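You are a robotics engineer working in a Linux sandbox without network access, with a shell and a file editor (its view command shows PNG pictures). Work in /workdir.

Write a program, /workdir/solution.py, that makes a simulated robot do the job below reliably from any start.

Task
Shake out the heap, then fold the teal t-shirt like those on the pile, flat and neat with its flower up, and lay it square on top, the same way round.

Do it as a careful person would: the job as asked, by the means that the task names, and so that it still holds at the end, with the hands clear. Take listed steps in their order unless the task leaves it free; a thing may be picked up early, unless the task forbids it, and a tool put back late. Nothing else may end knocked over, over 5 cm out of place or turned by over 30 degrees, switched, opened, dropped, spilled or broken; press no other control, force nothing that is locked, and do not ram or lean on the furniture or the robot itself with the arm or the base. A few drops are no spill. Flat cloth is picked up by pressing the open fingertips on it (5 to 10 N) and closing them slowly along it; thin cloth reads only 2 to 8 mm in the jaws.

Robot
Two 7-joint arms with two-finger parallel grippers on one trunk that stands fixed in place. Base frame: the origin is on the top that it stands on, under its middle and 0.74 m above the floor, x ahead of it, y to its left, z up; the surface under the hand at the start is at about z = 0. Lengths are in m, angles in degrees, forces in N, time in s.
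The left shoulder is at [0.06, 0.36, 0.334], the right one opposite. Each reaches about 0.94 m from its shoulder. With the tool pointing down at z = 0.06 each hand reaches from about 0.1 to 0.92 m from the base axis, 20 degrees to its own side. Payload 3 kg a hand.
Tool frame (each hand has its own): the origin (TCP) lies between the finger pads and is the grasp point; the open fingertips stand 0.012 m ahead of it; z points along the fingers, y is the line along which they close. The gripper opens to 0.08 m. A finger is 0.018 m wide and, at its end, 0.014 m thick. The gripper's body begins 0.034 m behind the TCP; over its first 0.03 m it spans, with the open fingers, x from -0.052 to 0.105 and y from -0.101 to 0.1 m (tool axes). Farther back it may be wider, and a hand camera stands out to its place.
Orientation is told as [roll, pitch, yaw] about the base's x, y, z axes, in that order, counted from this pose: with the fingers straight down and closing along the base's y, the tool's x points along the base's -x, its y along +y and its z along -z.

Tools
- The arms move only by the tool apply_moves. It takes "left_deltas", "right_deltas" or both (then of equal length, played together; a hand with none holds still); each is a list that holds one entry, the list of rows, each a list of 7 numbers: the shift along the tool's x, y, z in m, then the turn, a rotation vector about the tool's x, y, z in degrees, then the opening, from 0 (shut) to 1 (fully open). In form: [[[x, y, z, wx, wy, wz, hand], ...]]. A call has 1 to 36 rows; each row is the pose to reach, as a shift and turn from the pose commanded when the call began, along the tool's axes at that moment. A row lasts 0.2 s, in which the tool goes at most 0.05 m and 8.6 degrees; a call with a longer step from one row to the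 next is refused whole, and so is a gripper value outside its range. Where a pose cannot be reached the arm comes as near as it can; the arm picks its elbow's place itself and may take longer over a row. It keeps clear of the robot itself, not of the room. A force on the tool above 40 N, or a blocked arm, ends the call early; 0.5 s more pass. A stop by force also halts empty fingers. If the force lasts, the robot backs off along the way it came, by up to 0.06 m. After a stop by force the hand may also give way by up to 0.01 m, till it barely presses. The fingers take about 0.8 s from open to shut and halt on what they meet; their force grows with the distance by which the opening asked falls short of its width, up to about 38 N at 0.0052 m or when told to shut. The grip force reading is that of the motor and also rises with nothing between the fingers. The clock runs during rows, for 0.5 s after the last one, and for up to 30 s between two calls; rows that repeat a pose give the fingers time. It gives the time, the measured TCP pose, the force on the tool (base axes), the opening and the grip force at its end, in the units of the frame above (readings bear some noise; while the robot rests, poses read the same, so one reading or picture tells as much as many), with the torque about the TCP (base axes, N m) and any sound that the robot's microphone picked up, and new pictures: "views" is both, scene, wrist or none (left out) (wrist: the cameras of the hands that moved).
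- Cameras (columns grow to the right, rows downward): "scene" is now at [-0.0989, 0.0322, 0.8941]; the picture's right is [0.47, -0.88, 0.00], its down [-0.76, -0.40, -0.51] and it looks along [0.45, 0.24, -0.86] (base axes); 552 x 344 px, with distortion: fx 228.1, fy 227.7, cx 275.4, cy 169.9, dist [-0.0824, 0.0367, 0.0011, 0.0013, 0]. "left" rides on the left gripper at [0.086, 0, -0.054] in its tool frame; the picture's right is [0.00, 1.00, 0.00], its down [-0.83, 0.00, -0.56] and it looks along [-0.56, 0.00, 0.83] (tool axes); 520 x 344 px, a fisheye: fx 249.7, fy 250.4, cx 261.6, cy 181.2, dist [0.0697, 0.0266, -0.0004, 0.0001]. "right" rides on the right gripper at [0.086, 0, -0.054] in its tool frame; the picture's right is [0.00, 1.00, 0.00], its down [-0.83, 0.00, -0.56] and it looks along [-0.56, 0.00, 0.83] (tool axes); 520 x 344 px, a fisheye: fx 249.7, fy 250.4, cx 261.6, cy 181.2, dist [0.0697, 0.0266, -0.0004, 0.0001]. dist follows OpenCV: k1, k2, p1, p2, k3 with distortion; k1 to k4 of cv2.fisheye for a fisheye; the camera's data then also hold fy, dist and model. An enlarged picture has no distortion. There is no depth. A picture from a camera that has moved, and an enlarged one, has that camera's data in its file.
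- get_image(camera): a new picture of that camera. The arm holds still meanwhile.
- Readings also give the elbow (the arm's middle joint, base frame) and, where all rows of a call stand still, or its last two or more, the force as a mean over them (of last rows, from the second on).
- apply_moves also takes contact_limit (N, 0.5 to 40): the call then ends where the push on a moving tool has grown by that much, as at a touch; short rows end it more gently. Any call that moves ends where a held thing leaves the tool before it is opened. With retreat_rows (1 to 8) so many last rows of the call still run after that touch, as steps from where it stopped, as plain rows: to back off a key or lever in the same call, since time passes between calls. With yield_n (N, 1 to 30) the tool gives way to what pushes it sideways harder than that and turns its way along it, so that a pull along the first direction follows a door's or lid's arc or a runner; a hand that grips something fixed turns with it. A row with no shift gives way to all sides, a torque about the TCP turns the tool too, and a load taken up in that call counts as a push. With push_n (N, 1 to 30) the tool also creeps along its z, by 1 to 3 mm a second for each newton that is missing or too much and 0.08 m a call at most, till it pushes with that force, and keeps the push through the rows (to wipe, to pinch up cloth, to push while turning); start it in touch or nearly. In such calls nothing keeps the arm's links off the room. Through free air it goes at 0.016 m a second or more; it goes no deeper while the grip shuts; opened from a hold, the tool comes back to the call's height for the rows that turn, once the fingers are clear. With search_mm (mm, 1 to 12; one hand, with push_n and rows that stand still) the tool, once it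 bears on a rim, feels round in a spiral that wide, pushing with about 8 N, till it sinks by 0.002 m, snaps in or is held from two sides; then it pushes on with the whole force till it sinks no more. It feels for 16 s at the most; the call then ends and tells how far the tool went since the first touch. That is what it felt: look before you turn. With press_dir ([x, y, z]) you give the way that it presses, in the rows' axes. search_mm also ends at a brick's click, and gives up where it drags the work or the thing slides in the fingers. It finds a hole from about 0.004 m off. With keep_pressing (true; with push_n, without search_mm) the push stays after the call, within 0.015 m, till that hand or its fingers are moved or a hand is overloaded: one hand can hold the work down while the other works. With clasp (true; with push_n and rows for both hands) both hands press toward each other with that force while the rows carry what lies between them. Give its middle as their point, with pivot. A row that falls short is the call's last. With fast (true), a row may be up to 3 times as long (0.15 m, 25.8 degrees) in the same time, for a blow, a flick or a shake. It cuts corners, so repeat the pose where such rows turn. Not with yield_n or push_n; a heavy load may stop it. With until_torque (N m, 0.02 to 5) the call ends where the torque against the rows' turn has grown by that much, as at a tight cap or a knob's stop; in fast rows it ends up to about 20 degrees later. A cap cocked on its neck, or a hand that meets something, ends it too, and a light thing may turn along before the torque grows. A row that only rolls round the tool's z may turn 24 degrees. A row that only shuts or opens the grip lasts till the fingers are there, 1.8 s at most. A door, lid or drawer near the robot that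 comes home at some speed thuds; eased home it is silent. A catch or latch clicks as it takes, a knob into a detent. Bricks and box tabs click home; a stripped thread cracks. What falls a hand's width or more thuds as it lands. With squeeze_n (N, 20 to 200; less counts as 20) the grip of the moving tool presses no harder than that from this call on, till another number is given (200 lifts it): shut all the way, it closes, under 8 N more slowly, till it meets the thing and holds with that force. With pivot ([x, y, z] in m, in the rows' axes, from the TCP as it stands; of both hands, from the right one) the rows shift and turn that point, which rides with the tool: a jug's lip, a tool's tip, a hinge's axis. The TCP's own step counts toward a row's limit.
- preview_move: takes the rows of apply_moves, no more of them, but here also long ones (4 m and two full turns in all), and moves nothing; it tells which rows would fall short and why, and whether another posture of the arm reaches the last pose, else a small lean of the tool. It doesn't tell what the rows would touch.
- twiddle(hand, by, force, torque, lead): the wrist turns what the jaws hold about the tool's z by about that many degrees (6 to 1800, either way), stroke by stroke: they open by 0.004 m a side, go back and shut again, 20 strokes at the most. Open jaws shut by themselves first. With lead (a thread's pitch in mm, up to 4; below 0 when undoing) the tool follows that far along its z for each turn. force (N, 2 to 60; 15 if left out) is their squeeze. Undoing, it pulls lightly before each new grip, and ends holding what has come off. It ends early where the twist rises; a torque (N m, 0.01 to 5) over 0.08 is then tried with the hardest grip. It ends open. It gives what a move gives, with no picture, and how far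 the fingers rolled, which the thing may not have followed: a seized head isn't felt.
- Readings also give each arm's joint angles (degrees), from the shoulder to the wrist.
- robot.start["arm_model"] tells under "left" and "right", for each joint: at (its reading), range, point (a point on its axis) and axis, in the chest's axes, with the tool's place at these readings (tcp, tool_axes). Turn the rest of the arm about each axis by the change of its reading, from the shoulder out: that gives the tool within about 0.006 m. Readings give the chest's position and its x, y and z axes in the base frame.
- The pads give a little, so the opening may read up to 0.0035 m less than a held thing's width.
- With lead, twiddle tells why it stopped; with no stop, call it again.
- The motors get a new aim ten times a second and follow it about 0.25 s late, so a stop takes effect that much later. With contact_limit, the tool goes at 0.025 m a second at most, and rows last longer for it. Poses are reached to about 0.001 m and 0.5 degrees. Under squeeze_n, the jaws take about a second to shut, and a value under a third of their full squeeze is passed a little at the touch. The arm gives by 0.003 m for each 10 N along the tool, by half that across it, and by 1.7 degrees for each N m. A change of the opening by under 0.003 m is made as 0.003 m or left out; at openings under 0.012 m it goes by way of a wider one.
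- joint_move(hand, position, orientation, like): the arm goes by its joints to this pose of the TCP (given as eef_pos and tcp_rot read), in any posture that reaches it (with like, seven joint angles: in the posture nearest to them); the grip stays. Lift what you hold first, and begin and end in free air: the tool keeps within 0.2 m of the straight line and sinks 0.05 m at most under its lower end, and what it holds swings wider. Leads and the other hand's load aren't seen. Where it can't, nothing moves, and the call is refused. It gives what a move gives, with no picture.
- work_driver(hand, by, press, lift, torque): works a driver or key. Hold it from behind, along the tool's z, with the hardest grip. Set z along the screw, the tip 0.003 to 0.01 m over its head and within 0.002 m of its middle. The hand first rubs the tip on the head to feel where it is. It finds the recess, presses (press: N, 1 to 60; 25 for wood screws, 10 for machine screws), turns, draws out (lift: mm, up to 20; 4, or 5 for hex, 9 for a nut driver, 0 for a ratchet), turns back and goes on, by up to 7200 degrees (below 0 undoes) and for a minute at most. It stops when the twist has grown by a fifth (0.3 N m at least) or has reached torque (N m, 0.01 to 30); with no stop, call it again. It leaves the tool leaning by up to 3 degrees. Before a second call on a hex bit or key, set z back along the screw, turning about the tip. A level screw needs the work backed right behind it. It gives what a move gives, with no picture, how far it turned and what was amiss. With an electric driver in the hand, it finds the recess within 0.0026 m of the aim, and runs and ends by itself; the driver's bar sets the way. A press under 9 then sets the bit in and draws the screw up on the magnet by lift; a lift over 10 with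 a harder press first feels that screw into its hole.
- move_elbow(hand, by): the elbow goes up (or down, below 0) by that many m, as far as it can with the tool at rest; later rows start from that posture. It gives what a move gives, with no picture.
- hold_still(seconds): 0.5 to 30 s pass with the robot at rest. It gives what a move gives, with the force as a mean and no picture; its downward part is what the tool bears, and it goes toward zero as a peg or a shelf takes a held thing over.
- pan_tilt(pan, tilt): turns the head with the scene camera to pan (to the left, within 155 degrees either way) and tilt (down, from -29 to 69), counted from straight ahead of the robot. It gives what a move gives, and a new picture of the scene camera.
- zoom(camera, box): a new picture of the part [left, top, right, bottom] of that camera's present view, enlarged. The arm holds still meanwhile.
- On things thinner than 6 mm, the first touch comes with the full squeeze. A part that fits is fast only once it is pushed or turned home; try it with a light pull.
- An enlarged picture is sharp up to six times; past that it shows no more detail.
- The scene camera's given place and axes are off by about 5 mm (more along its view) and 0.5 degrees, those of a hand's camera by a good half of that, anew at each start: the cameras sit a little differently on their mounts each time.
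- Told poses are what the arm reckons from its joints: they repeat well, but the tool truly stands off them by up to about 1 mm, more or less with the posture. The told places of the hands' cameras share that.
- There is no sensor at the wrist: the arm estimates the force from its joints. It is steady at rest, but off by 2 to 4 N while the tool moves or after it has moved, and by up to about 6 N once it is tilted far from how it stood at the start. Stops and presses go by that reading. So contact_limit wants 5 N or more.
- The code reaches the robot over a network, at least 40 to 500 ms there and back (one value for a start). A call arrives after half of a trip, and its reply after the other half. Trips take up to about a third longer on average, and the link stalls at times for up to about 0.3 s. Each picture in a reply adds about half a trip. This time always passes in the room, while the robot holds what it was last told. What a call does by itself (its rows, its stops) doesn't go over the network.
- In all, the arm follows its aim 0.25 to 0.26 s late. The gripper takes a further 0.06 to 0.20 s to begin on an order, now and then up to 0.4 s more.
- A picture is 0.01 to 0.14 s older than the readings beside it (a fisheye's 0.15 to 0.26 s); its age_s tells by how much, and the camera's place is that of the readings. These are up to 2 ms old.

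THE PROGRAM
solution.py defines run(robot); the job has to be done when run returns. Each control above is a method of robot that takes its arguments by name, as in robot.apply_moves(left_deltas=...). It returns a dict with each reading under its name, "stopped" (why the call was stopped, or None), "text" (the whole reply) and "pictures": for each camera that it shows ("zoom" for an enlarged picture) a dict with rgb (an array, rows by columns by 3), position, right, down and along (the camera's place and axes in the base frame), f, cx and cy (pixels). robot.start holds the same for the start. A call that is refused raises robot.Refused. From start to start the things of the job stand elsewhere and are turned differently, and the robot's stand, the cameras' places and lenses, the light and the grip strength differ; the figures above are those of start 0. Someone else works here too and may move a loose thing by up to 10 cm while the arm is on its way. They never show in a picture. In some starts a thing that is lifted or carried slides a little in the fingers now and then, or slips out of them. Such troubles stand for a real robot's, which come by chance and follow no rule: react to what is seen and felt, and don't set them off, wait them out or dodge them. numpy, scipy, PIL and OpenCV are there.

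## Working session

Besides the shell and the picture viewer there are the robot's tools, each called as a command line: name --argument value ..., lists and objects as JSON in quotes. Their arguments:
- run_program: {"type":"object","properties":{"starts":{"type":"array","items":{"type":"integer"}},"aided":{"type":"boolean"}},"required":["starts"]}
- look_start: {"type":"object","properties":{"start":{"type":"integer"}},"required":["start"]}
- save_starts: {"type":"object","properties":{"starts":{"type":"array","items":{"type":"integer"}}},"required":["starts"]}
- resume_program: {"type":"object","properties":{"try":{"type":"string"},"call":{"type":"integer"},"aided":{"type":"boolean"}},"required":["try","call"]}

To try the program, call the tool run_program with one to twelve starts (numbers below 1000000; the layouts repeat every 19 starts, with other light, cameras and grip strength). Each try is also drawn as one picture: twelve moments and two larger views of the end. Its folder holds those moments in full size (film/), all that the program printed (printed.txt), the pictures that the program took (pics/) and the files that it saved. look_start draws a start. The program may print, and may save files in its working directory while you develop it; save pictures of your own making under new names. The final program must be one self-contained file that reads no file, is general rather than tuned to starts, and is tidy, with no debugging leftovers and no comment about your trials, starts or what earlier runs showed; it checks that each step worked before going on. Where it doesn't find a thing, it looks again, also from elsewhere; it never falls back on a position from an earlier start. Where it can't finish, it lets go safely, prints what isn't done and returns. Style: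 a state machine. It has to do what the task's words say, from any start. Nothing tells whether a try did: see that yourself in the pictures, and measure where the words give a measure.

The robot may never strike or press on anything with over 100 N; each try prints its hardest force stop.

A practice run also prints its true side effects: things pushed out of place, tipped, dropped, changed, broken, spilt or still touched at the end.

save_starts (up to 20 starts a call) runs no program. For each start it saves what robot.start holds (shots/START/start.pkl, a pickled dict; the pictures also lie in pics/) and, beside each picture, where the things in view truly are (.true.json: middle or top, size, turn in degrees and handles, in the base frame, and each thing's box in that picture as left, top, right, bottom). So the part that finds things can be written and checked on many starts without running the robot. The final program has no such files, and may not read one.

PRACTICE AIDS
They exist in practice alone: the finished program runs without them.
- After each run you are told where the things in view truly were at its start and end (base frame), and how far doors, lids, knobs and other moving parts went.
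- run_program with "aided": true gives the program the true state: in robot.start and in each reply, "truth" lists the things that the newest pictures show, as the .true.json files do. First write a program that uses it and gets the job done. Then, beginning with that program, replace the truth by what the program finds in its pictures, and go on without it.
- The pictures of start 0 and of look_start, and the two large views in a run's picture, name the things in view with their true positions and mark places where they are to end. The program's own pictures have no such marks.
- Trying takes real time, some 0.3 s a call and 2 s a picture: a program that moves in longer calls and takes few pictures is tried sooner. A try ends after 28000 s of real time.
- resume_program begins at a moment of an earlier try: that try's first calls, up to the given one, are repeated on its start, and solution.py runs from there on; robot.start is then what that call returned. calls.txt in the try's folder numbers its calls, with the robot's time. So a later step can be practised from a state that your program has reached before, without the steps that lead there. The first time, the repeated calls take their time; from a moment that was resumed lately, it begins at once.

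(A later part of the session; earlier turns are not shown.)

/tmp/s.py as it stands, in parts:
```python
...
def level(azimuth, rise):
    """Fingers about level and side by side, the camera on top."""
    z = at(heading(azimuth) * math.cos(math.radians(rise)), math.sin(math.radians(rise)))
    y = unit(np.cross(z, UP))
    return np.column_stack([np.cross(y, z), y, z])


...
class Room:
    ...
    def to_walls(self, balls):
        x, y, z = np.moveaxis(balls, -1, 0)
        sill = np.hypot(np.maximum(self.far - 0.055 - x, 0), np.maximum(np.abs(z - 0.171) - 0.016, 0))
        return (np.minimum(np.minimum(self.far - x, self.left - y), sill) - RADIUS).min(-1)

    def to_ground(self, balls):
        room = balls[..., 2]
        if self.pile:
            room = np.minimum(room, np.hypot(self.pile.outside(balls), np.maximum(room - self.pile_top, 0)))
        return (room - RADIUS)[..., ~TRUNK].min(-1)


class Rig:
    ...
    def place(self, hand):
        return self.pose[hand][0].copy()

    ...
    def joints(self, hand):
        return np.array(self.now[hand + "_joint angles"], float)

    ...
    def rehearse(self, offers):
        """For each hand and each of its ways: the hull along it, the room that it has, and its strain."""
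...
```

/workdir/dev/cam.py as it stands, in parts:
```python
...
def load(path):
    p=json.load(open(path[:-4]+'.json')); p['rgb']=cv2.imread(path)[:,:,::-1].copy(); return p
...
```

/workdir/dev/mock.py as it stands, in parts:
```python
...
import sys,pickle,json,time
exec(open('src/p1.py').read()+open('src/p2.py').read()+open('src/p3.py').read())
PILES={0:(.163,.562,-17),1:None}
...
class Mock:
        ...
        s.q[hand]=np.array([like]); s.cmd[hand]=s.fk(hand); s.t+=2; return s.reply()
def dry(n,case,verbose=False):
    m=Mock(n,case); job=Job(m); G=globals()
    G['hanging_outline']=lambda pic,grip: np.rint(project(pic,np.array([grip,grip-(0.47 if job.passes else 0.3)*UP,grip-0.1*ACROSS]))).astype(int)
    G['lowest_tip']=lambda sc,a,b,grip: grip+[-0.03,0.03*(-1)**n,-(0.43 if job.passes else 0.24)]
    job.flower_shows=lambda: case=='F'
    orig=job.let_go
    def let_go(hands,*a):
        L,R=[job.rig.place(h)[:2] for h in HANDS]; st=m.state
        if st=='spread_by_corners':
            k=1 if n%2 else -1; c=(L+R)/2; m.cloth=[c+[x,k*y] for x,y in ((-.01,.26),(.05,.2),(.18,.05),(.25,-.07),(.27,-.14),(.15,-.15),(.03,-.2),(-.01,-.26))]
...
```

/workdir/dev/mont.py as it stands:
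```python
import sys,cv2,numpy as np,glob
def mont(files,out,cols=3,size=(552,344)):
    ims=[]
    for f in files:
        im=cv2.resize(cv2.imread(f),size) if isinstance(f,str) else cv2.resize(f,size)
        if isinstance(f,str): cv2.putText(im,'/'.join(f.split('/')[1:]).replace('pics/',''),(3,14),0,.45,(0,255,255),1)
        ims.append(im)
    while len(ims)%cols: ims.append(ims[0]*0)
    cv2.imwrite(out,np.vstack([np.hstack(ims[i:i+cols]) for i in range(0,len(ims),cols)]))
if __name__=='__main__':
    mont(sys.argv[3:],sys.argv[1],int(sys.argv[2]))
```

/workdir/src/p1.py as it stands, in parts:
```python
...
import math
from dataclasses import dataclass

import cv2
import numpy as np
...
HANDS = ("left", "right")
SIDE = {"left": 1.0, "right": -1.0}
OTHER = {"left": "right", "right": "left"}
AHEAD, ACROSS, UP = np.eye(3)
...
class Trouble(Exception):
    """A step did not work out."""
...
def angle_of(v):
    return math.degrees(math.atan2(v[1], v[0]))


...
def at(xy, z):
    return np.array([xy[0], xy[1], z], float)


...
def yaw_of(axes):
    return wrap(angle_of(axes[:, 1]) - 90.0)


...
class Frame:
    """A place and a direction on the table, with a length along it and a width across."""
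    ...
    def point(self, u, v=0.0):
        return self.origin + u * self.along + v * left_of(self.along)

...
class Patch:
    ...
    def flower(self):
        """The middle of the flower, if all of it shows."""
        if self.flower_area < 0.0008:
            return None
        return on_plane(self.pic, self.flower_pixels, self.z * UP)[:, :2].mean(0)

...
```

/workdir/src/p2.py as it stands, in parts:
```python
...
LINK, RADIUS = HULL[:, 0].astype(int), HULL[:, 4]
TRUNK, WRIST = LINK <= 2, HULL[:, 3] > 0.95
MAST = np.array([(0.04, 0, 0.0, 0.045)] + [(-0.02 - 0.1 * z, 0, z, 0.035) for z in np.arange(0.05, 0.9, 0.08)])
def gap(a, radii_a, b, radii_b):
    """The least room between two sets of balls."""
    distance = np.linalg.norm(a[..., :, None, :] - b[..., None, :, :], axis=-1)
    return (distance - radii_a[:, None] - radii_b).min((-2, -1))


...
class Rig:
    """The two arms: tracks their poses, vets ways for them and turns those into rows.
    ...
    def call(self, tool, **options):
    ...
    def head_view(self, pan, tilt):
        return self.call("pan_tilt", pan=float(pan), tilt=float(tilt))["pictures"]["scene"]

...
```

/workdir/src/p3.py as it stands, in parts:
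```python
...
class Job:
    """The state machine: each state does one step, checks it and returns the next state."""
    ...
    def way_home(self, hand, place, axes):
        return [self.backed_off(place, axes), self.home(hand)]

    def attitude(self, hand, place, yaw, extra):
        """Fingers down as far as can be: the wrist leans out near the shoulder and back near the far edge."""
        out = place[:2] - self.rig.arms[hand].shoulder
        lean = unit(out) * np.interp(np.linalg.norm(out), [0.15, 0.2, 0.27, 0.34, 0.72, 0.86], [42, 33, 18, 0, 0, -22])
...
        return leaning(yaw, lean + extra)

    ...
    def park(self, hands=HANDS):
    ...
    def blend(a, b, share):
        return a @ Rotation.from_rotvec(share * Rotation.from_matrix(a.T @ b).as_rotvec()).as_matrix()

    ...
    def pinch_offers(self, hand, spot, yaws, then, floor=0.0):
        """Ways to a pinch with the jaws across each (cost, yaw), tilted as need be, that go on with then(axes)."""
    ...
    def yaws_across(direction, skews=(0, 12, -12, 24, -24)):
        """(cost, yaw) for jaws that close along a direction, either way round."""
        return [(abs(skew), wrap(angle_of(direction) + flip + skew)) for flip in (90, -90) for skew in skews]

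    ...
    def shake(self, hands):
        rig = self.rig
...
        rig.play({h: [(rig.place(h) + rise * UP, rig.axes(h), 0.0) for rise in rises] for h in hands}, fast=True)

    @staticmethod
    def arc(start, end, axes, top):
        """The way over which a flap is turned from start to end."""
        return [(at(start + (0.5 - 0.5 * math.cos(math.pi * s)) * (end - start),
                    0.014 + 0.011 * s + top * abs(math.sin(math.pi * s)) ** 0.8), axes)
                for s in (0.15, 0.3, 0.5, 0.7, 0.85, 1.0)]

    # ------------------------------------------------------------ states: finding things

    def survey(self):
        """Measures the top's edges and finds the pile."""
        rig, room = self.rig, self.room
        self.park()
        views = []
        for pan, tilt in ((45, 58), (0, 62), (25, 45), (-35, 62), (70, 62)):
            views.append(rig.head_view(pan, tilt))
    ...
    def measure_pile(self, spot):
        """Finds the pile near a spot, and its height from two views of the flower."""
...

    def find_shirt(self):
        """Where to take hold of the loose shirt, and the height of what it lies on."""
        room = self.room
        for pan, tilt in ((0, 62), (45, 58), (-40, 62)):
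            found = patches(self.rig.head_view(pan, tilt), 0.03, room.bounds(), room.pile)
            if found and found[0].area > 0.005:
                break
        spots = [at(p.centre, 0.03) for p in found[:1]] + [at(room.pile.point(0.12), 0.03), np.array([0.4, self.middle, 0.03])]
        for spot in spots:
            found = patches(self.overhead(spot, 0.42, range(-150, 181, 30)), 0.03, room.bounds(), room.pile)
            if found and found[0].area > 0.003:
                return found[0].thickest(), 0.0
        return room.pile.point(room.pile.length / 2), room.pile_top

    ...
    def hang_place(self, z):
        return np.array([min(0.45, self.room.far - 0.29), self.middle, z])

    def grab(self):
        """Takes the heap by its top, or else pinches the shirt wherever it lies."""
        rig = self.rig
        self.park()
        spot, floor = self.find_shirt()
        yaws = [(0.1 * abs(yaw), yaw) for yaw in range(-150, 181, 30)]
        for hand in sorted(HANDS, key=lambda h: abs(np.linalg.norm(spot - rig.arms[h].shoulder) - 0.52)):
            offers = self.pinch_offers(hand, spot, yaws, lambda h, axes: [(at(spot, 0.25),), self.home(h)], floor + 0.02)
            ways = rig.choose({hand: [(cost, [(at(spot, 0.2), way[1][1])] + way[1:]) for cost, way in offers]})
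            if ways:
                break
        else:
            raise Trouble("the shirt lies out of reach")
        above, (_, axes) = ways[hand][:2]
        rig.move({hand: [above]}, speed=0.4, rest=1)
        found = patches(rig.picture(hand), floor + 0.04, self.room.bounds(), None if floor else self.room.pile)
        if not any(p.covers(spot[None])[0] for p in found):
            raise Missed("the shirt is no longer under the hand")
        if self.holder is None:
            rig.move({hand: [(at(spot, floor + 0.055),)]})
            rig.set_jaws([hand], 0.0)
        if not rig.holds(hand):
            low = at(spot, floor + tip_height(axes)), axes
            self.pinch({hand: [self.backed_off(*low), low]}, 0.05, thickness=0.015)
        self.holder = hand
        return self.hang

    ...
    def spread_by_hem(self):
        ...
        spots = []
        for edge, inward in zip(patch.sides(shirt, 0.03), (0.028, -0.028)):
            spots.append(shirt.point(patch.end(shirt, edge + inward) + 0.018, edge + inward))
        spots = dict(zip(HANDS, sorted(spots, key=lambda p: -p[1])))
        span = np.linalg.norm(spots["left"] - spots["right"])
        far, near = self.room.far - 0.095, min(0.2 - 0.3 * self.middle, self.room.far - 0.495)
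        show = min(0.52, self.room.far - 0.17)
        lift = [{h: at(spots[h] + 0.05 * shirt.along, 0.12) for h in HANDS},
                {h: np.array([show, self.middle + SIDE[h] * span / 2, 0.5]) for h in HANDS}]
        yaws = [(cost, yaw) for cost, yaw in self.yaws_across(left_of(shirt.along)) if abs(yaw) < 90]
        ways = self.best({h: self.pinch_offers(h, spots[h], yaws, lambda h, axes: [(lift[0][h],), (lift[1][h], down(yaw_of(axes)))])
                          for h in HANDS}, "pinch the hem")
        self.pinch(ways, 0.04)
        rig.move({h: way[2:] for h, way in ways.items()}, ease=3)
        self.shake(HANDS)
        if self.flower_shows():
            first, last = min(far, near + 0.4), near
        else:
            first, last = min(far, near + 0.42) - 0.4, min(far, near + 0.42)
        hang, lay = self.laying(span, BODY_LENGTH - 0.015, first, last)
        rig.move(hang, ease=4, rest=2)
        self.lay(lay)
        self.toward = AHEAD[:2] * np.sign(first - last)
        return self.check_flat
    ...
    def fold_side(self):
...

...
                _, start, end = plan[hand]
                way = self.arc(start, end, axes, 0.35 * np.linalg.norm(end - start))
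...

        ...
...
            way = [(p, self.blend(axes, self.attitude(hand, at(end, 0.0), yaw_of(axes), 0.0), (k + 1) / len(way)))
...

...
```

```bash
cd /workdir; python3 - <<'P'
s=open('src/p3.py').read()
s=s.replace("rises = (0.07, 0.07, -0.01, -0.01, 0.07, 0.07, -0.01, -0.01, 0.0, 0.0)","rises = (-0.08, -0.08, 0.0, 0.0, -0.08, -0.08, 0.0, 0.0)")
s=s.replace("span / 2, 0.5]) for h in HANDS}]","span / 2, 0.54]) for h in HANDS}]")
open('src/p3.py','w').write(s)
P
cat > /tmp/t.py <<'EOF'
import sys; sys.argv=['x']
src=open('dev/mock.py').read().split("if __name__")[0]; exec(src)
job,m=dry(3,'F')
rig=job.rig; old,new=job.holder,OTHER[job.holder]
print(old,[ (rig.place(h).round(3),rig.joints(h).round()) for h in HANDS])
def beside(hand,out,z): return job.hang_place(z)+out*SIDE[hand]*ACROSS
def test(a,b):
    r=rig.rehearse({old:[a],new:[b]})
    print(np.round(gap(r['left'][0][0],RADIUS,r['right'][0][0],RADIUS),3),r[old][1],r[new][1],r[old][2],r[new][2])
lets,takes=-100*SIDE[old],-100*SIDE[new]
test([(beside(old, 0.13, 0.58), level(lets, -50)), (beside(old, 0.12, 0.63), level(lets, -10))],[(beside(new, 0.07, 0.53), level(takes, 0)), (beside(new, 0.0, 0.78), level(takes, -20))])
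test([(beside(old, 0.13, 0.58), level(lets, -50)), (beside(old, 0.12, 0.63), level(lets, -10))],[(beside(new, 0.07, 0.53), level(takes, 0)), (beside(new, 0.0, 0.78), level(takes, -10))])
EOF
python3 /tmp/t.py
```

```text
3 F TROUBLE in fold_half there is no room to fold the hem over ['fold_half:1216']
left [(array([0.42, 0.36, 0.36]), array([-13., -36.,  11., 148.,   7.,  68.,  -6.])), (array([ 0.42, -0.36,  0.36]), array([-12., -36.,  10., 148.,   6.,  68.,  -6.]))]
[0.422 0.393 0.349 0.31  0.252 0.194 0.178 0.169 0.169 0.173 0.18 ] [0.0489917] [0.04433859] [0.] [0.]
[0.422 0.393 0.349 0.31  0.252 0.194 0.181 0.175 0.177 0.174 0.179] [0.0489917] [0.04433859] [0.] [0.]
```

```bash
cd /workdir; python3 - <<'P'
s=open('dev/mock.py').read()
s=s.replace("def dry(n,case","""_choose=Rig.choose
DEBUG=[False]
def why(rig,offers):
    res=rig.rehearse({h:[w for _,w in o] for h,o in offers.items()})
    for h in offers:
        balls,room,_=res[h]
        i=int(np.argmax(room)); b=balls[i]
        terms=dict(wall=rig.room.to_walls(b)-.015,own=gap(b[:,WRIST],RADIUS[WRIST],b[:,TRUNK],RADIUS[TRUNK])-.02,mast=gap(b[:,WRIST],RADIUS[WRIST],MAST[:,:3],MAST[:,3])-.01,gnd=3*rig.room.to_ground(b))
        w=offers[h][i][1]
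        print('   why',h,'ok',int((room>=0).sum()),'/',len(room),'best',round(room[i],3),'cost',offers[h][i][0],{k:(round(float(v.min()),3),int(v.argmin())) for k,v in terms.items()},'of',len(b),np.round(w[1 if len(w)>1 else 0][0],3))
    g=[(gap(res['left'][0][i],RADIUS,res['right'][0][j],RADIUS),i,j) for i in (np.where(res['left'][1]>=0)[0] if 'left' in offers else [0])[:40] for j in (np.where(res['right'][1]>=0)[0] if 'right' in offers else [0])[:40]]
    if g: x=max(g,key=lambda x:x[0].min()); print('   why arms',np.round(x[0],2).tolist())
def choose(self,offers):
    r=_choose(self,offers)
    if r is None and DEBUG[0]: why(self,offers)
    return r
Rig.choose=choose
def dry(n,case""")
s=s.replace("    m=Mock(n,case);","    DEBUG[0]=verbose; m=Mock(n,case);")
open('dev/mock.py','w').write(s)
P
python3 dev/mock.py Fv 3 2>&1 | tail -32 | cut -c1-260
```

```text
survey cpu 1.2 sim 19 {'miss': -0.001, 'arms': 0.254, 'wall': 0.178, 'gnd': 0.286, 'own': 0.123}
grab cpu 0.7 sim 9 {'miss': -0.001, 'arms': 0.093, 'wall': 0.275, 'gnd': 0.09, 'own': 0.146}
hang cpu 0.1 sim 6 {'miss': -0.001, 'arms': 0.075, 'wall': 0.227, 'gnd': 0.106, 'own': 0.178}
take_lowest cpu 0.3 sim 7 {'miss': -0.001, 'arms': 0.154, 'wall': 0.063, 'gnd': 0.284, 'own': 0.211}
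pass_over cpu 0.1 sim 7 {'miss': -0.001, 'arms': 0.127, 'wall': 0.179, 'gnd': 0.313, 'own': 0.219}
take_lowest cpu 0.2 sim 5 {'miss': -0.001, 'arms': 0.154, 'wall': 0.063, 'gnd': 0.215, 'own': 0.209}
   release spread_by_corners [('left', [0.29, 0.24, 0.025], 79, 26), ('right', [0.29, -0.24, 0.025], -79, 26)]
spread_by_corners cpu 0.9 sim 14 {'miss': -0.002, 'arms': 0.249, 'wall': 0.053, 'gnd': 0.02, 'own': 0.11}
examine cpu 0.2 sim 5 {'miss': -0.001, 'arms': 0.086, 'wall': 0.208, 'gnd': 0.37, 'own': 0.206}
   release spread_by_sleeves [('left', [0.26, 0.205, 0.025], -5, 34), ('right', [0.26, -0.205, 0.025], 3, 32)]
spread_by_sleeves cpu 1.1 sim 17 {'miss': -0.001, 'arms': 0.091, 'wall': 0.068, 'gnd': 0.022, 'own': 0.123}
examine cpu 0.2 sim 5 {'miss': -0.001, 'arms': 0.07, 'wall': 0.208, 'gnd': 0.37, 'own': 0.205}
   release spread_by_hem [('left', [0.2, 0.13, 0.025], 0, 26), ('right', [0.2, -0.13, 0.025], 0, 26)]
spread_by_hem cpu 1.3 sim 22 {'miss': -0.001, 'arms': 0.048, 'wall': 0.05, 'gnd': 0.047, 'own': 0.109}
check_flat cpu 0.2 sim 5 {'miss': -0.001, 'arms': 0.072, 'wall': 0.227, 'gnd': 0.37, 'own': 0.2}
   release fold_side [('left', [0.512, 0.027, 0.025], 0, 0), ('right', [0.207, 0.024, 0.025], 0, 0)]
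fold_side cpu 0.9 sim 18 {'miss': -0.002, 'arms': 0.061, 'wall': 0.129, 'gnd': 0.047, 'own': 0.119}
   release fold_side [('left', [0.207, -0.033, 0.025], 0, 0), ('right', [0.512, -0.033, 0.025], 0, 0)]
fold_side cpu 0.8 sim 18 {'miss': -0.002, 'arms': 0.061, 'wall': 0.128, 'gnd': 0.047, 'own': 0.119}
   why left ok 0 / 70 best -0.004 cost 44.0 {'wall': (-0.004, 25), 'own': (0.12, 3), 'mast': (0.056, 11), 'gnd': (0.102, 11)} of 34 [ 0.194 -0.003  0.015]
   why right ok 0 / 70 best -0.004 cost 39.0 {'wall': (-0.004, 25), 'own': (0.114, 3), 'mast': (0.016, 11), 'gnd': (0.123, 11)} of 34 [ 0.194 -0.003  0.015]
3 F TROUBLE in fold_half there is no room to fold the hem over ['fold_half:1216']
```

```bash
cd /workdir; python3 - <<'P'
s=open('src/p3.py').read()
s=s.replace("lean[0] -= np.interp(self.room.far - place[0], [0.05, 0.17], [25, 0])","lean[0] -= np.interp(self.room.far - place[0], [0.05, 0.21], [32, 0])")
a=s.index("        def over(hand, axes):\n            way = self.arc(start, end, axes, 0.36"); b=s.index("            if ways:\n                break\n        else:\n            raise Trouble(\"there is no room to fold the hem over\")")
s=s[:a]+'''        def over(hand, axes, extra):
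            last = self.attitude(hand, at(end, 0.0), yaw_of(axes), -extra * AHEAD[:2])
            way = self.arc(start, end, axes, 0.36 * np.linalg.norm(end - start))
            way = [(p, self.blend(axes, last, min(1.0, (k + 1) / 4))) for k, (p, _) in enumerate(way)]
            return way + self.way_home(hand, *way[-1])

        for hand in sorted(HANDS, key=lambda h: -np.linalg.norm(shirt.point(0.2) - self.rig.arms[h].shoulder)):
            ways = self.rig.choose({hand: [
                (cost + 0.5 * extra, way) for extra in (0, 12, 24)
                for cost, way in self.pinch_offers(hand, spot, self.yaws_across(shirt.along), partial(over, extra=extra))]})
'''+s[b:]
open('src/p3.py','w').write(s)
s=open('src/p1.py').read()
s=s.replace("from dataclasses import dataclass\n","from dataclasses import dataclass\nfrom functools import partial\n")
open('src/p1.py','w').write(s)
P
python3 dev/mock.py Fv 3 2>&1 | tail -12 | cut -c1-260; (python3 dev/mock.py FN 0 1 2 3 4 5 6 7 8 9 > /tmp/a.txt 2>&1 & python3 dev/mock.py FN 10 11 12 13 14 15 16 17 18 > /tmp/b.txt 2>&1; wait); cat /tmp/a.txt /tmp/b.txt | cut -c1-250
```

```text
spread_by_hem cpu 1.4 sim 22 {'miss': -0.001, 'arms': 0.048, 'wall': 0.066, 'gnd': 0.047, 'own': 0.109}
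check_flat cpu 0.2 sim 5 {'miss': -0.001, 'arms': 0.072, 'wall': 0.227, 'gnd': 0.37, 'own': 0.196}
   release fold_side [('left', [0.512, 0.027, 0.025], 0, 0), ('right', [0.207, 0.024, 0.025], 0, 0)]
fold_side cpu 0.8 sim 20 {'miss': -0.002, 'arms': 0.063, 'wall': 0.129, 'gnd': 0.047, 'own': 0.119}
   release fold_side [('left', [0.207, -0.033, 0.025], 0, 0), ('right', [0.512, -0.033, 0.025], 0, 0)]
fold_side cpu 0.9 sim 18 {'miss': -0.002, 'arms': 0.061, 'wall': 0.128, 'gnd': 0.047, 'own': 0.119}
   release fold_half [('left', [0.579, -0.003, 0.025], -90, 22)]
fold_half cpu 0.8 sim 17 {'miss': -0.001, 'arms': 0.106, 'wall': 0.044, 'gnd': 0.027, 'own': 0.133}
   release carry [('left', [0.093, 0.574, 0.065], 80, 30)]
carry cpu 1.8 sim 31 {'miss': -0.001, 'arms': 0.075, 'wall': 0.04, 'gnd': 0.048, 'own': 0.077}
check_stack cpu 0.3 sim 4 {'miss': -0.001, 'arms': 0.439, 'wall': 0.182, 'gnd': 0.306, 'own': 0.122}
3 F ok t=213 calls=118 middle=0.00 top=0.040 {'arms': (0.048, 'spread_by_hem'), 'wall': (0.04, 'carry'), 'gnd': (0.02, 'spread_by_corners'), 'own': (0.077, 'carry'), 'miss': (-0.002, 'spread_by_sleeves')}
0 F ok t=215 calls=118 middle=0.00 top=0.040 {'arms': (0.047, 'fold_side'), 'wall': (0.03, 'fold_half'), 'gnd': (0.012, 'spread_by_corners'), 'own': (0.09, 'carry'), 'miss': (-0.002, 'spread_by_corners')}
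0 N TROUBLE in fold_half there is no room to fold the hem over ['fold_half:1219']
1 F ok t=210 calls=117 middle=0.00 top=0.040 {'arms': (0.048, 'spread_by_hem'), 'wall': (0.03, 'fold_half'), 'gnd': (0.011, 'spread_by_corners'), 'own': (0.082, 'carry'), 'miss': (-0.002, 'pass_over')}
1 N TROUBLE in fold_half there is no room to fold the hem over ['fold_half:1219']
2 F ok t=208 calls=114 middle=0.00 top=0.040 {'arms': (0.042, 'fold_side'), 'wall': (0.023, 'survey'), 'gnd': (0.02, 'spread_by_corners'), 'own': (0.06, 'carry'), 'miss': (-0.002, 'spread_by_corners')}
2 N TROUBLE in fold_half there is no room to fold the hem over ['fold_half:1219']
3 F ok t=213 calls=118 middle=0.00 top=0.040 {'arms': (0.048, 'spread_by_hem'), 'wall': (0.04, 'carry'), 'gnd': (0.02, 'spread_by_corners'), 'own': (0.077, 'carry'), 'miss': (-0.002, 'spread_by_sleeves')}
3 N TROUBLE in fold_half there is no room to fold the hem over ['fold_half:1219']
4 F ok t=234 calls=130 middle=0.00 top=0.041 {'arms': (0.042, 'spread_by_hem'), 'wall': (0.019, 'fold_half'), 'gnd': (0.009, 'spread_by_corners'), 'own': (0.048, 'carry'), 'miss': (-0.003, 'spread_by_hem')}
4 N TROUBLE in fold_half there is no room to fold the hem over ['fold_half:1219']
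5 F ok t=209 calls=115 middle=0.00 top=0.040 {'arms': (0.048, 'spread_by_hem'), 'wall': (0.03, 'fold_half'), 'gnd': (0.02, 'spread_by_corners'), 'own': (0.095, 'carry'), 'miss': (-0.002, 'spread_by_sleeves')}
5 N TROUBLE in fold_half there is no room to fold the hem over ['fold_half:1219']
6 F TROUBLE in hang there is no room to lift the shirt ['hang:969', 'best:720']
6 N TROUBLE in hang there is no room to lift the shirt ['hang:969', 'best:720']
7 F TROUBLE in hang there is no room to lift the shirt ['hang:969', 'best:720']
7 N TROUBLE in hang there is no room to lift the shirt ['hang:969', 'best:720']
8 F ok t=221 calls=118 middle=0.00 top=0.040 {'arms': (0.039, 'spread_by_hem'), 'wall': (-0.03, 'survey'), 'gnd': (0.009, 'spread_by_corners'), 'own': (0.054, 'spread_by_corners'), 'miss': (-0.011, 'carry')}
8 N TROUBLE in fold_half there is no room to fold the hem over ['fold_half:1219']
9 F TROUBLE in hang there is no room to lift the shirt ['hang:969', 'best:720']
9 N TROUBLE in hang there is no room to lift the shirt ['hang:969', 'best:720']
10 F TROUBLE in hang there is no room to lift the shirt ['hang:969', 'best:720']
10 N TROUBLE in hang there is no room to lift the shirt ['hang:969', 'best:720']
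11 F ok t=216 calls=120 middle=0.00 top=0.040 {'arms': (0.045, 'spread_by_hem'), 'wall': (0.032, 'carry'), 'gnd': (0.012, 'spread_by_corners'), 'own': (0.082, 'carry'), 'miss': (-0.002, 'check_flat')}
11 N TROUBLE in fold_half there is no room to fold the hem over ['fold_half:1219']
12 F TROUBLE in hang there is no room to lift the shirt ['hang:969', 'best:720']
12 N TROUBLE in hang there is no room to lift the shirt ['hang:969', 'best:720']
13 F ok t=210 calls=116 middle=0.00 top=0.041 {'arms': (0.047, 'spread_by_hem'), 'wall': (0.03, 'fold_half'), 'gnd': (0.012, 'spread_by_corners'), 'own': (0.076, 'carry'), 'miss': (-0.002, 'pass_over')}
13 N TROUBLE in fold_half there is no room to fold the hem over ['fold_half:1219']
14 F TROUBLE in hang there is no room to lift the shirt ['hang:969', 'best:720']
14 N TROUBLE in hang there is no room to lift the shirt ['hang:969', 'best:720']
15 F TROUBLE in carry there is no room to draw the hands back ['carry:1237', 'lay_on_pile:1274', 'let_go:118', 'let_go:822', 'park:741', 'best:720']
15 N TROUBLE in fold_half there is no room to fold the hem over ['fold_half:1219']
16 F TROUBLE in hang there is no room to lift the shirt ['hang:969', 'best:720']
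16 N TROUBLE in hang there is no room to lift the shirt ['hang:969', 'best:720']
17 F TROUBLE in carry there is no room to draw the hands back ['carry:1237', 'lay_on_pile:1274', 'let_go:118', 'let_go:822', 'park:741', 'best:720']
17 N TROUBLE in fold_half there is no room to fold the hem over ['fold_half:1219']
18 F ok t=214 calls=118 middle=0.00 top=0.040 {'arms': (0.041, 'fold_side'), 'wall': (0.03, 'fold_half'), 'gnd': (0.02, 'spread_by_corners'), 'own': (0.089, 'carry'), 'miss': (-0.002, 'spread_by_sleeves')}
18 N TROUBLE in fold_half there is no room to fold the hem over ['fold_half:1219']
```

```bash
cd /workdir; cat > dev/hook2.py <<'EOF'


import time as _time, json as _json, builtins as _b
_T0 = _time.time()
_call = Rig.call
_LOG = open('log.txt', 'w')
_N = [0]
def _r(x):
    if isinstance(x, (np.ndarray, np.floating, float)): return np.round(x, 3).tolist()
    if isinstance(x, Frame): return 'Frame(%s %.0fdeg %.3fx%.3f)' % (np.round(x.origin, 3).tolist(), angle_of(x.along), x.length, x.width)
    if isinstance(x, dict): return {k: _r(v) for k, v in x.items()}
    if isinstance(x, (list, tuple)): return [_r(v) for v in x]
    return x
def log(*a):
    _b.print(*[_r(x) for x in a], file=_LOG, flush=True)
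def print(*a):
    _b.print(*a); log('PRINT', *a)
def _traced(self, tool, **o):
    r = _call(self, tool, **o)
    _N[0] += 1
    if 'left_eef_pos' in r and tool not in ('get_image', 'pan_tilt'):
        f = lambda v: ' '.join('%.3f' % x for x in v)
        g = lambda v: ' '.join('%.0f' % x for x in v)
        notes = [l[:420] for l in r['text'].split('\n') if any(w in l for w in ('leant', 'stopped', 'short', 'sound', 'thud', 'could not', 'near as', 'reach', 'slower', 'longer'))]
        n = len((o.get('left_deltas') or o.get('right_deltas') or [[]])[0])
        log('#%d %s n=%d t=%.1f w=%.0f' % (_N[0], tool[:5], n, r['t'], _time.time() - _T0),
              *['| %s %s F %s w %.4f q %s' % (h[0], f(r[h + '_eef_pos']), ' '.join('%.1f' % x for x in r[h + '_contact_force']), r[h + '_gripper_width'], g(r[h + '_joint angles'])) for h in HANDS if h + '_deltas' in o or o.get('hand') == h], *(['!!'] + notes if notes else []))
    t = [t for t in r.get('truth') or [] if t['name'] == 'teal t-shirt']
    if t and r.get('pictures'):
        log('#%d TRUE' % _N[0], _json.dumps({k: v for k, v in t[0].items() if k not in ('name', 'box', 'boxes', 'centre')}, separators=(',', ':')))
    return r
Rig.call = _traced
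def _state(name):
    f = getattr(Job, name)
    def g(self):
        log('STATE', name, 'after call', _N[0], 'wall %.0f' % (_time.time() - _T0))
        return f(self)
    g.__name__ = name
    setattr(Job, name, g)
for _n in _STATES: _state(_n)
def _logged(name, show=lambda a, r: r):
    f = globals()[name]
    def g(*a, **k):
        r = f(*a, **k); log('  ', name, show(a, r)); return r
    globals()[name] = g
_logged('table_edges'); _logged('as_body', lambda a, r: (r, 'flower', a[0].flower_area * 1e4, 'area', a[0].area)); _logged('lowest_tip')
_logged('as_folded', lambda a, r: (r, a[0].flower(), a[0].flower_area * 1e4, a[0].area))
EOF
cat > dev/build.py <<'EOF'
import sys,re
s=open('src/p1.py').read()+open('src/p2.py').read()+open('src/p3.py').read()
if len(sys.argv)>1:
    body=s[s.index('# ------------------------------------------------------------ states'):]
    states=[n for n in re.findall(r'    def (\w+)\(self\):',body) if n not in ('find_shirt','flower_shows','give_up')]
    s+='\n_STATES=%r\n'%states+open('dev/hook2.py').read()
    for f in sys.argv[1:]:
        if f!='-': s+=open(f).read()
open('solution.py','w').write(s)
compile(s,'solution.py','exec')
EOF
python3 - <<'P'
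import pickle
st=pickle.load(open('shots/3/start.pkl','rb'))
open('dev/r1.py','w').write('''
_MODEL=%r
def run(robot):
    robot.start.setdefault('arm_model', _MODEL)
    job = Job(robot); job.room.far, job.room.left = 0.745, 0.845
    job.park()
    job.measure_pile(np.array([0.2, 0.55])); log('PILE', job.room.pile, job.room.pile_top)
    job.grips = {'left': np.array([0.25, 0.13])}; job.toward = AHEAD[:2]
    lg = job.let_go
    def let_go(hands, *a):
        job.rig.call('zoom', camera='scene', box=[130, 90, 420, 300]); lg(hands, *a)
        job.rig.call('zoom', camera='scene', box=[160, 105, 390, 290])
    job.let_go = let_go
    mv = job.rig.move
    def move(ways, **k):
        mv(ways, **k)
        if k.get('rest') == 3: job.rig.head_view(45, 55)
    job.rig.move = move
    state = job.check_flat
    while state: state = state()
    job.rig.call('zoom', camera='scene', box=[160, 105, 390, 290])
'''%st['arm_model'])
P
python3 dev/build.py dev/r1.py
```

```text
(no output)
```

resume_program --try "007_start3" --call 55 --aided true

```text
start 3: the program crashed; ended at 201 s after 57 calls; force stops 0; side effects: none; picture: runs/014_start3/film.png
truly, at the start (base frame, m): teal t-shirt middle [0.206, 0.091, 0.032], its own corners (two of the hem, then the upper outer ends) [[0.285, 0.095, 0.001], [0.213, 0.086, 0.001], [0.157, 0.189, 0.001], [0.261, 0.014, 0.001]], the middle of its top edge [0.122, 0.113, 0.005], 21% lying open; purple cloth middle [0.518, 0.683, 0.016], its own corners [[0.483, 0.795, 0.001], [0.429, 0.661, 0.013], [0.491, 0.526, 0.022], [0.628, 0.707, 0.001]], 37% lying open; folded teal t-shirt middle [0.182, 0.556, 0.031], turned -100.0 degrees; folded teal t-shirt middle [0.192, 0.553, 0.01], turned -102.0 degrees
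truly, at the end (base frame, m): teal t-shirt middle [0.508, 0.0, 0.014], its own corners (two of the hem, then the upper outer ends) [[0.415, -0.13, 0.017], [0.609, 0.024, 0.017], [0.538, 0.071, 0.03], [0.522, -0.031, 0.01]], the middle of its top edge [0.643, 0.017, 0.006], 32% lying open; folded teal t-shirt middle [0.182, 0.556, 0.031], turned -100.0 degrees
truly, parts that move: window handle turns from 0 (shut) to 90 (open) degrees: 0 at the start, 0 to 0 on the way, 0 at the end
Traceback (most recent call last):
  File "solution.py", line 1377, in run
    while state: state = state()
                         ~~~~~^^
  File "solution.py", line 1347, in g
    return f(self)
  File "solution.py", line 1236, in carry
    raise Trouble("the packet is not as neat as those on the pile")
<run_path>.Trouble: the packet is not as neat as those on the pile
```

```bash
cd /workdir; cut -c1-280 runs/014_start3/log.txt; ls runs/014_start3/pics/*.png | wc -l; python3 dev/mont.py pics/m.png 3 $(ls runs/014_start3/pics/*.png | tail -15)
```

```text
#1 apply n=2 t=104.2 w=3 | l 0.420 0.361 0.361 F 0.6 -0.1 0.0 w 0.0799 q 42 -44 -36 147 -25 73 23 | r 0.421 -0.359 0.360 F -0.6 0.5 0.9 w 0.0799 q 27 -38 -24 147 -16 69 14
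#2 joint n=0 t=106.2 w=5 | l 0.420 0.360 0.360 F 0.1 -0.5 1.0 w 0.0799 q -0 -35 0 148 0 67 0
#3 joint n=0 t=107.8 w=8 | r 0.420 -0.360 0.360 F -0.7 0.5 1.4 w 0.0799 q 0 -35 0 148 0 67 0
#4 apply n=6 t=109.8 w=10 | l 0.259 0.550 0.298 F 0.7 -2.0 1.9 w 0.0799 q -16 -38 -18 156 -21 82 -22
#5 TRUE {"corners":[[0.231,0.138,0.015],[0.228,-0.139,0.012],[0.609,-0.146,0.006],[0.608,0.169,0.013]],"top_z":0.036,"own_corners":[[0.232,-0.133,0.005],[0.24,0.124,0.002],[0.536,0.152,0.001],[0.52,-0.15,0.001]],"lies_open":0.89,"neck":[0.651,0.011,0.002]}
#6 apply n=5 t=111.9 w=14 | l 0.419 0.360 0.359 F 0.8 -0.5 0.4 w 0.0799 q -0 -35 0 148 0 68 0
   as_folded ['Frame([0.073, 0.571] -9deg 0.219x0.180)', [0.138, 0.563], 39.677, 0.036]
   as_folded ['Frame([0.073, 0.571] -9deg 0.219x0.180)', [0.138, 0.563], 39.677, 0.036]
#7 apply n=7 t=114.0 w=17 | l 0.337 0.505 0.298 F 1.6 -0.3 1.9 w 0.0799 q -2 -39 -14 159 -32 70 -58
#8 TRUE {"corners":[[0.231,0.138,0.015],[0.228,-0.139,0.012],[0.609,-0.146,0.006],[0.608,0.169,0.013]],"top_z":0.036,"own_corners":[[0.232,-0.133,0.005],[0.24,0.124,0.002],[0.536,0.152,0.001],[0.52,-0.15,0.001]],"lies_open":0.89,"neck":[0.651,0.011,0.002]}
#9 apply n=6 t=116.2 w=20 | l 0.420 0.360 0.360 F 0.9 -0.6 0.5 w 0.0799 q -0 -35 0 148 0 68 -0
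   as_folded [None, [0.138, 0.566], 37.403, 0.037]
#10 apply n=7 t=118.3 w=23 | l 0.337 0.505 0.398 F 0.8 -0.4 1.7 w 0.0799 q 2 -44 -13 147 -29 86 -62
#11 TRUE {"corners":[[0.231,0.138,0.015],[0.228,-0.139,0.012],[0.609,-0.146,0.006],[0.608,0.169,0.013]],"top_z":0.036,"own_corners":[[0.232,-0.133,0.005],[0.24,0.124,0.002],[0.536,0.152,0.001],[0.52,-0.15,0.001]],"lies_open":0.89,"neck":[0.651,0.011,0.002]}
#12 apply n=6 t=120.5 w=28 | l 0.420 0.360 0.360 F 1.2 -1.3 1.1 w 0.0799 q -1 -35 0 148 0 67 0
   as_folded ['Frame([0.074, 0.576] -10deg 0.223x0.180)', [0.137, 0.566], 39.675, 0.036]
   as_folded ['Frame([0.074, 0.576] -10deg 0.223x0.180)', [0.137, 0.566], 39.675, 0.036]
#13 apply n=6 t=122.5 w=30 | l 0.236 0.556 0.301 F 0.3 -0.5 1.1 w 0.0799 q -18 -42 -18 158 -23 84 -24
#14 TRUE {"corners":[[0.231,0.138,0.015],[0.228,-0.139,0.012],[0.609,-0.146,0.006],[0.608,0.169,0.013]],"top_z":0.036,"own_corners":[[0.232,-0.133,0.005],[0.24,0.124,0.002],[0.536,0.152,0.001],[0.52,-0.15,0.001]],"lies_open":0.89,"neck":[0.651,0.011,0.002]}
#15 apply n=5 t=124.6 w=33 | l 0.419 0.360 0.360 F 0.2 -0.2 1.2 w 0.0799 q -1 -35 1 148 0 67 -0
   as_folded ['Frame([0.074, 0.575] -10deg 0.215x0.179)', [0.139, 0.562], 39.392, 0.035]
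   as_folded ['Frame([0.074, 0.575] -10deg 0.215x0.179)', [0.139, 0.562], 39.392, 0.035]
PILE Frame([0.074, 0.575] -10deg 0.215x0.179) 0.043
STATE check_flat after call 15 wall 34
#16 apply n=9 t=127.2 w=36 | l 0.460 -0.059 0.437 F 0.5 0.6 1.2 w 0.0799 q 29 17 28 81 -20 102 -35
#17 TRUE {"corners":[[0.231,0.138,0.015],[0.228,-0.139,0.012],[0.609,-0.146,0.006],[0.608,0.169,0.013]],"top_z":0.036,"own_corners":[[0.232,-0.133,0.005],[0.24,0.124,0.002],[0.536,0.152,0.001],[0.52,-0.15,0.001]],"lies_open":0.89,"neck":[0.651,0.011,0.002]}
#18 apply n=9 t=130.1 w=42 | l 0.419 0.360 0.360 F 0.7 -1.7 0.8 w 0.0799 q -1 -35 1 148 0 67 -0
   as_body ['Frame([0.23, -0.0] 1deg 0.438x0.316)', 'flower', 0.0, 'area', 0.135]
STATE fold_side after call 18 wall 42
#19 apply n=9 t=133.0 w=46 | l 0.554 0.173 0.082 F 0.4 -0.3 0.9 w 0.0349 q 10 23 10 131 -9 27 30 | r 0.254 0.125 0.082 F -1.2 -0.6 0.5 w 0.0349 q 33 26 33 131 -29 30 86
#20 apply n=3 t=134.2 w=53 | l 0.554 0.173 0.020 F 0.5 -1.0 1.1 w 0.0349 q 12 32 7 129 -12 20 32 | r 0.255 0.126 0.020 F -0.5 0.5 3.6 w 0.0349 q 39 35 25 128 -36 24 91
#21 apply n=11 t=137.1 w=71 | l 0.555 0.161 0.017 F 0.9 0.8 7.1 w 0.0058 q 13 33 7 128 -12 20 33 | r 0.255 0.115 0.016 F -3.1 1.3 8.3 w 0.0032 q 39 34 24 130 -37 22 92
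#22 apply n=6 t=139.0 w=83 | l 0.561 0.050 0.024 F 0.2 -0.9 2.4 w 0.0058 q 22 37 9 116 -11 28 41 | r 0.258 0.043 0.023 F -1.2 0.3 2.5 w 0.0032 q 34 27 23 142 -38 16 89
#23 TRUE {"corners":[[0.225,0.067,0.002],[0.227,-0.138,0.013],[0.608,-0.145,0.007],[0.643,0.101,0.006]],"top_z":0.036,"own_corners":[[0.231,-0.133,0.004],[0.24,0.043,0.009],[0.543,0.066,0.021],[0.519,-0.15,0.001]],"lies_open":0.69,"neck":[0.65,0.013,0.002]}
#24 apply n=1 t=144.9 w=119 | l 0.560 0.050 0.023 F -0.4 -1.4 2.0 w 0.0277 q 22 38 9 116 -11 27 42 | r 0.258 0.043 0.023 F -1.4 -0.1 1.7 w 0.0284 q 34 27 23 142 -38 17 89
#25 apply n=3 t=146.1 w=125 | l 0.561 0.050 0.093 F 0.2 -1.4 -0.2 w 0.0277 q 21 28 11 118 -8 34 40 | r 0.258 0.044 0.092 F -1.1 -0.8 1.8 w 0.0284 q 24 15 36 146 -23 24 78
#26 apply n=8 t=148.7 w=133 | l 0.421 0.361 0.358 F 0.5 -1.3 0.9 w 0.0799 q 3 -34 -3 148 -2 67 1 | r 0.423 -0.360 0.358 F 0.0 -1.0 1.5 w 0.0799 q -2 -34 2 147 1 67 -1
#27 TRUE {"corners":[[0.225,0.069,0.002],[0.227,-0.138,0.013],[0.608,-0.144,0.006],[0.642,0.103,0.005]],"top_z":0.032,"own_corners":[[0.231,-0.133,0.004],[0.245,0.032,0.016],[0.54,0.074,0.028],[0.519,-0.15,0.001]],"lies_open":0.7,"neck":[0.649,0.015,0.002]}
#28 apply n=9 t=151.6 w=136 | l 0.450 -0.059 0.436 F 0.5 0.2 1.0 w 0.0799 q 32 15 24 83 -18 102 -35
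#29 TRUE {"corners":[[0.225,0.069,0.002],[0.227,-0.138,0.013],[0.608,-0.144,0.006],[0.642,0.103,0.005]],"top_z":0.032,"own_corners":[[0.231,-0.133,0.004],[0.245,0.032,0.016],[0.54,0.074,0.028],[0.519,-0.15,0.001]],"lies_open":0.7,"neck":[0.649,0.015,0.002]}
#30 apply n=9 t=154.4 w=141 | l 0.421 0.361 0.357 F 0.4 -1.0 1.2 w 0.0799 q 2 -35 -2 148 -1 67 1
STATE fold_side after call 30 wall 141
#31 apply n=9 t=157.4 w=144 | l 0.265 -0.128 0.081 F 1.2 -0.3 1.9 w 0.0346 q 37 26 28 130 -24 29 87 | r 0.584 -0.149 0.079 F -2.8 -2.1 1.7 w 0.0349 q 9 30 12 116 -5 44 21
#32 apply n=3 t=158.7 w=147 | l 0.265 -0.128 0.020 F -0.1 -1.0 0.7 w 0.0346 q 42 34 21 128 -31 23 91 | r 0.572 -0.150 0.018 F -0.3 1.1 1.7 w 0.0349 q 10 37 11 117 -6 37 22
#33 apply n=11 t=161.6 w=164 | l 0.265 -0.117 0.015 F -0.1 -2.1 6.1 w 0.0036 q 42 34 20 129 -31 21 92 | r 0.571 -0.139 0.016 F -1.7 0.6 7.1 w 0.0050 q 11 37 11 116 -6 37 23
#34 apply n=7 t=163.6 w=177 | l 0.261 -0.036 0.023 F 1.7 -0.5 2.8 w 0.0036 q 38 26 18 144 -33 15 90 | r 0.564 -0.008 0.022 F -1.4 -0.2 3.1 w 0.0050 q 22 44 13 103 -6 44 33
#35 TRUE {"corners":[[0.223,0.063,0.003],[0.228,-0.064,0.004],[0.663,-0.036,0.002],[0.642,0.103,0.005]],"top_z":0.039,"own_corners":[[0.232,-0.048,0.021],[0.244,0.026,0.015],[0.54,0.073,0.028],[0.519,-0.03,0.009]],"lies_open":0.47,"neck":[0.648,0.014,0.002]}
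#36 apply n=1 t=165.1 w=187 | l 0.261 -0.036 0.023 F 1.6 -0.5 2.2 w 0.0274 q 38 26 19 144 -33 15 90 | r 0.564 -0.009 0.022 F -1.0 0.1 2.4 w 0.0281 q 22 44 13 103 -6 44 33
#37 apply n=3 t=166.4 w=193 | l 0.261 -0.036 0.093 F 0.9 -0.9 -1.2 w 0.0277 q 28 13 32 147 -18 23 79 | r 0.576 -0.008 0.091 F -0.8 1.5 0.7 w 0.0281 q 20 37 14 102 -4 51 32
#38 apply n=8 t=168.9 w=196 | l 0.420 0.360 0.359 F 1.2 -1.5 0.2 w 0.0796 q 3 -35 -3 148 -2 67 2 | r 0.421 -0.359 0.359 F 0.9 -0.4 0.3 w 0.0799 q 1 -34 -1 148 -1 67 1
#39 TRUE {"corners":[[0.223,0.062,0.003],[0.236,-0.082,0.002],[0.648,-0.054,0.006],[0.642,0.102,0.005]],"top_z":0.041,"own_corners":[[0.233,-0.05,0.023],[0.245,0.026,0.015],[0.54,0.073,0.028],[0.519,-0.032,0.011]],"lies_open":0.48,"neck":[0.648,0.014,0.002]}
#40 apply n=9 t=171.6 w=199 | l 0.449 -0.060 0.435 F 0.8 0.5 2.2 w 0.0796 q 32 15 24 83 -18 101 -34
#41 TRUE {"corners":[[0.223,0.062,0.003],[0.236,-0.082,0.002],[0.648,-0.054,0.006],[0.642,0.102,0.005]],"top_z":0.041,"own_corners":[[0.233,-0.05,0.023],[0.245,0.026,0.015],[0.54,0.073,0.028],[0.519,-0.032,0.011]],"lies_open":0.48,"neck":[0.648,0.014,0.002]}
#42 apply n=9 t=174.5 w=202 | l 0.419 0.360 0.359 F 0.0 -1.4 1.1 w 0.0796 q 4 -35 -3 148 -2 67 2
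STATE fold_half after call 42 wall 202
#43 apply n=9 t=177.8 w=205 | r 0.243 0.010 0.081 F 0.8 -1.4 1.0 w 0.0346 q 38 12 25 147 -23 31 -21
#44 apply n=3 t=179.0 w=208 | r 0.246 -0.001 0.025 F -1.3 -0.4 2.4 w 0.0346 q 42 22 18 146 -35 24 -13
#45 apply n=11 t=181.9 w=222 | r 0.258 -0.002 0.018 F -3.8 0.7 5.3 w 0.0018 q 41 24 16 145 -37 24 -13
#46 apply n=15 t=185.6 w=240 | r 0.624 0.025 0.023 F -0.9 0.5 3.4 w 0.0018 q 34 46 -2 102 -66 16 -10
#47 TRUE {"corners":[[0.442,0.096,0.013],[0.408,-0.125,0.01],[0.649,-0.054,0.006],[0.641,0.103,0.004]],"top_z":0.058,"own_corners":[[0.415,-0.13,0.017],[0.611,0.035,0.016],[0.546,0.067,0.032],[0.523,-0.031,0.008]],"lies_open":0.32,"neck":[0.648,0.015,0.002]}
#48 apply n=1 t=187.1 w=250 | r 0.625 0.027 0.028 F 1.4 1.4 8.2 w 0.0266 q 34 46 -2 102 -67 16 -10
#49 apply n=3 t=188.3 w=256 | r 0.589 0.025 0.083 F 0.1 -2.4 1.8 w 0.0277 q 34 35 0 112 -65 18 -10
#50 apply n=10 t=191.0 w=261 | r 0.422 -0.359 0.359 F -0.7 0.5 0.3 w 0.0799 q 12 -35 -11 148 -6 67 6
#51 TRUE {"corners":[[0.438,0.096,0.011],[0.408,-0.125,0.01],[0.643,-0.058,0.012],[0.64,0.099,0.004]],"top_z":0.056,"own_corners":[[0.415,-0.13,0.017],[0.609,0.024,0.017],[0.538,0.071,0.03],[0.522,-0.031,0.01]],"lies_open":0.32,"neck":[0.643,0.017,0.006]}
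STATE carry after call 51 wall 262
#52 apply n=6 t=193.2 w=263 | l 0.239 0.556 0.301 F 0.7 -1.3 1.8 w 0.0796 q -14 -42 -22 157 -25 84 -21
#53 TRUE {"corners":[[0.438,0.096,0.011],[0.408,-0.125,0.01],[0.643,-0.058,0.012],[0.64,0.099,0.004]],"top_z":0.056,"own_corners":[[0.415,-0.13,0.017],[0.609,0.024,0.017],[0.538,0.071,0.03],[0.522,-0.031,0.01]],"lies_open":0.32,"neck":[0.643,0.017,0.006]}
#54 apply n=5 t=195.3 w=266 | l 0.420 0.360 0.359 F 0.1 -0.8 1.3 w 0.0796 q 3 -35 -3 148 -2 67 2
   as_folded ['Frame([0.073, 0.575] -10deg 0.215x0.179)', [0.138, 0.562], 39.373, 0.035]
   as_folded ['Frame([0.073, 0.575] -10deg 0.215x0.179)', [0.138, 0.562], 39.373, 0.035]
#55 apply n=9 t=197.8 w=269 | r 0.560 0.061 0.334 F -1.3 -0.9 0.4 w 0.0799 q 38 31 10 74 -20 93 -41
#56 TRUE {"corners":[[0.438,0.096,0.011],[0.408,-0.125,0.01],[0.643,-0.058,0.012],[0.64,0.099,0.004]],"top_z":0.056,"own_corners":[[0.415,-0.13,0.017],[0.609,0.024,0.017],[0.538,0.071,0.03],[0.522,-0.031,0.01]],"lies_open":0.32,"neck":[0.643,0.017,0.006]}
#57 apply n=9 t=201.3 w=274 | r 0.423 -0.358 0.359 F -0.6 0.3 1.9 w 0.0799 q 12 -35 -10 147 -6 67 6
15
```

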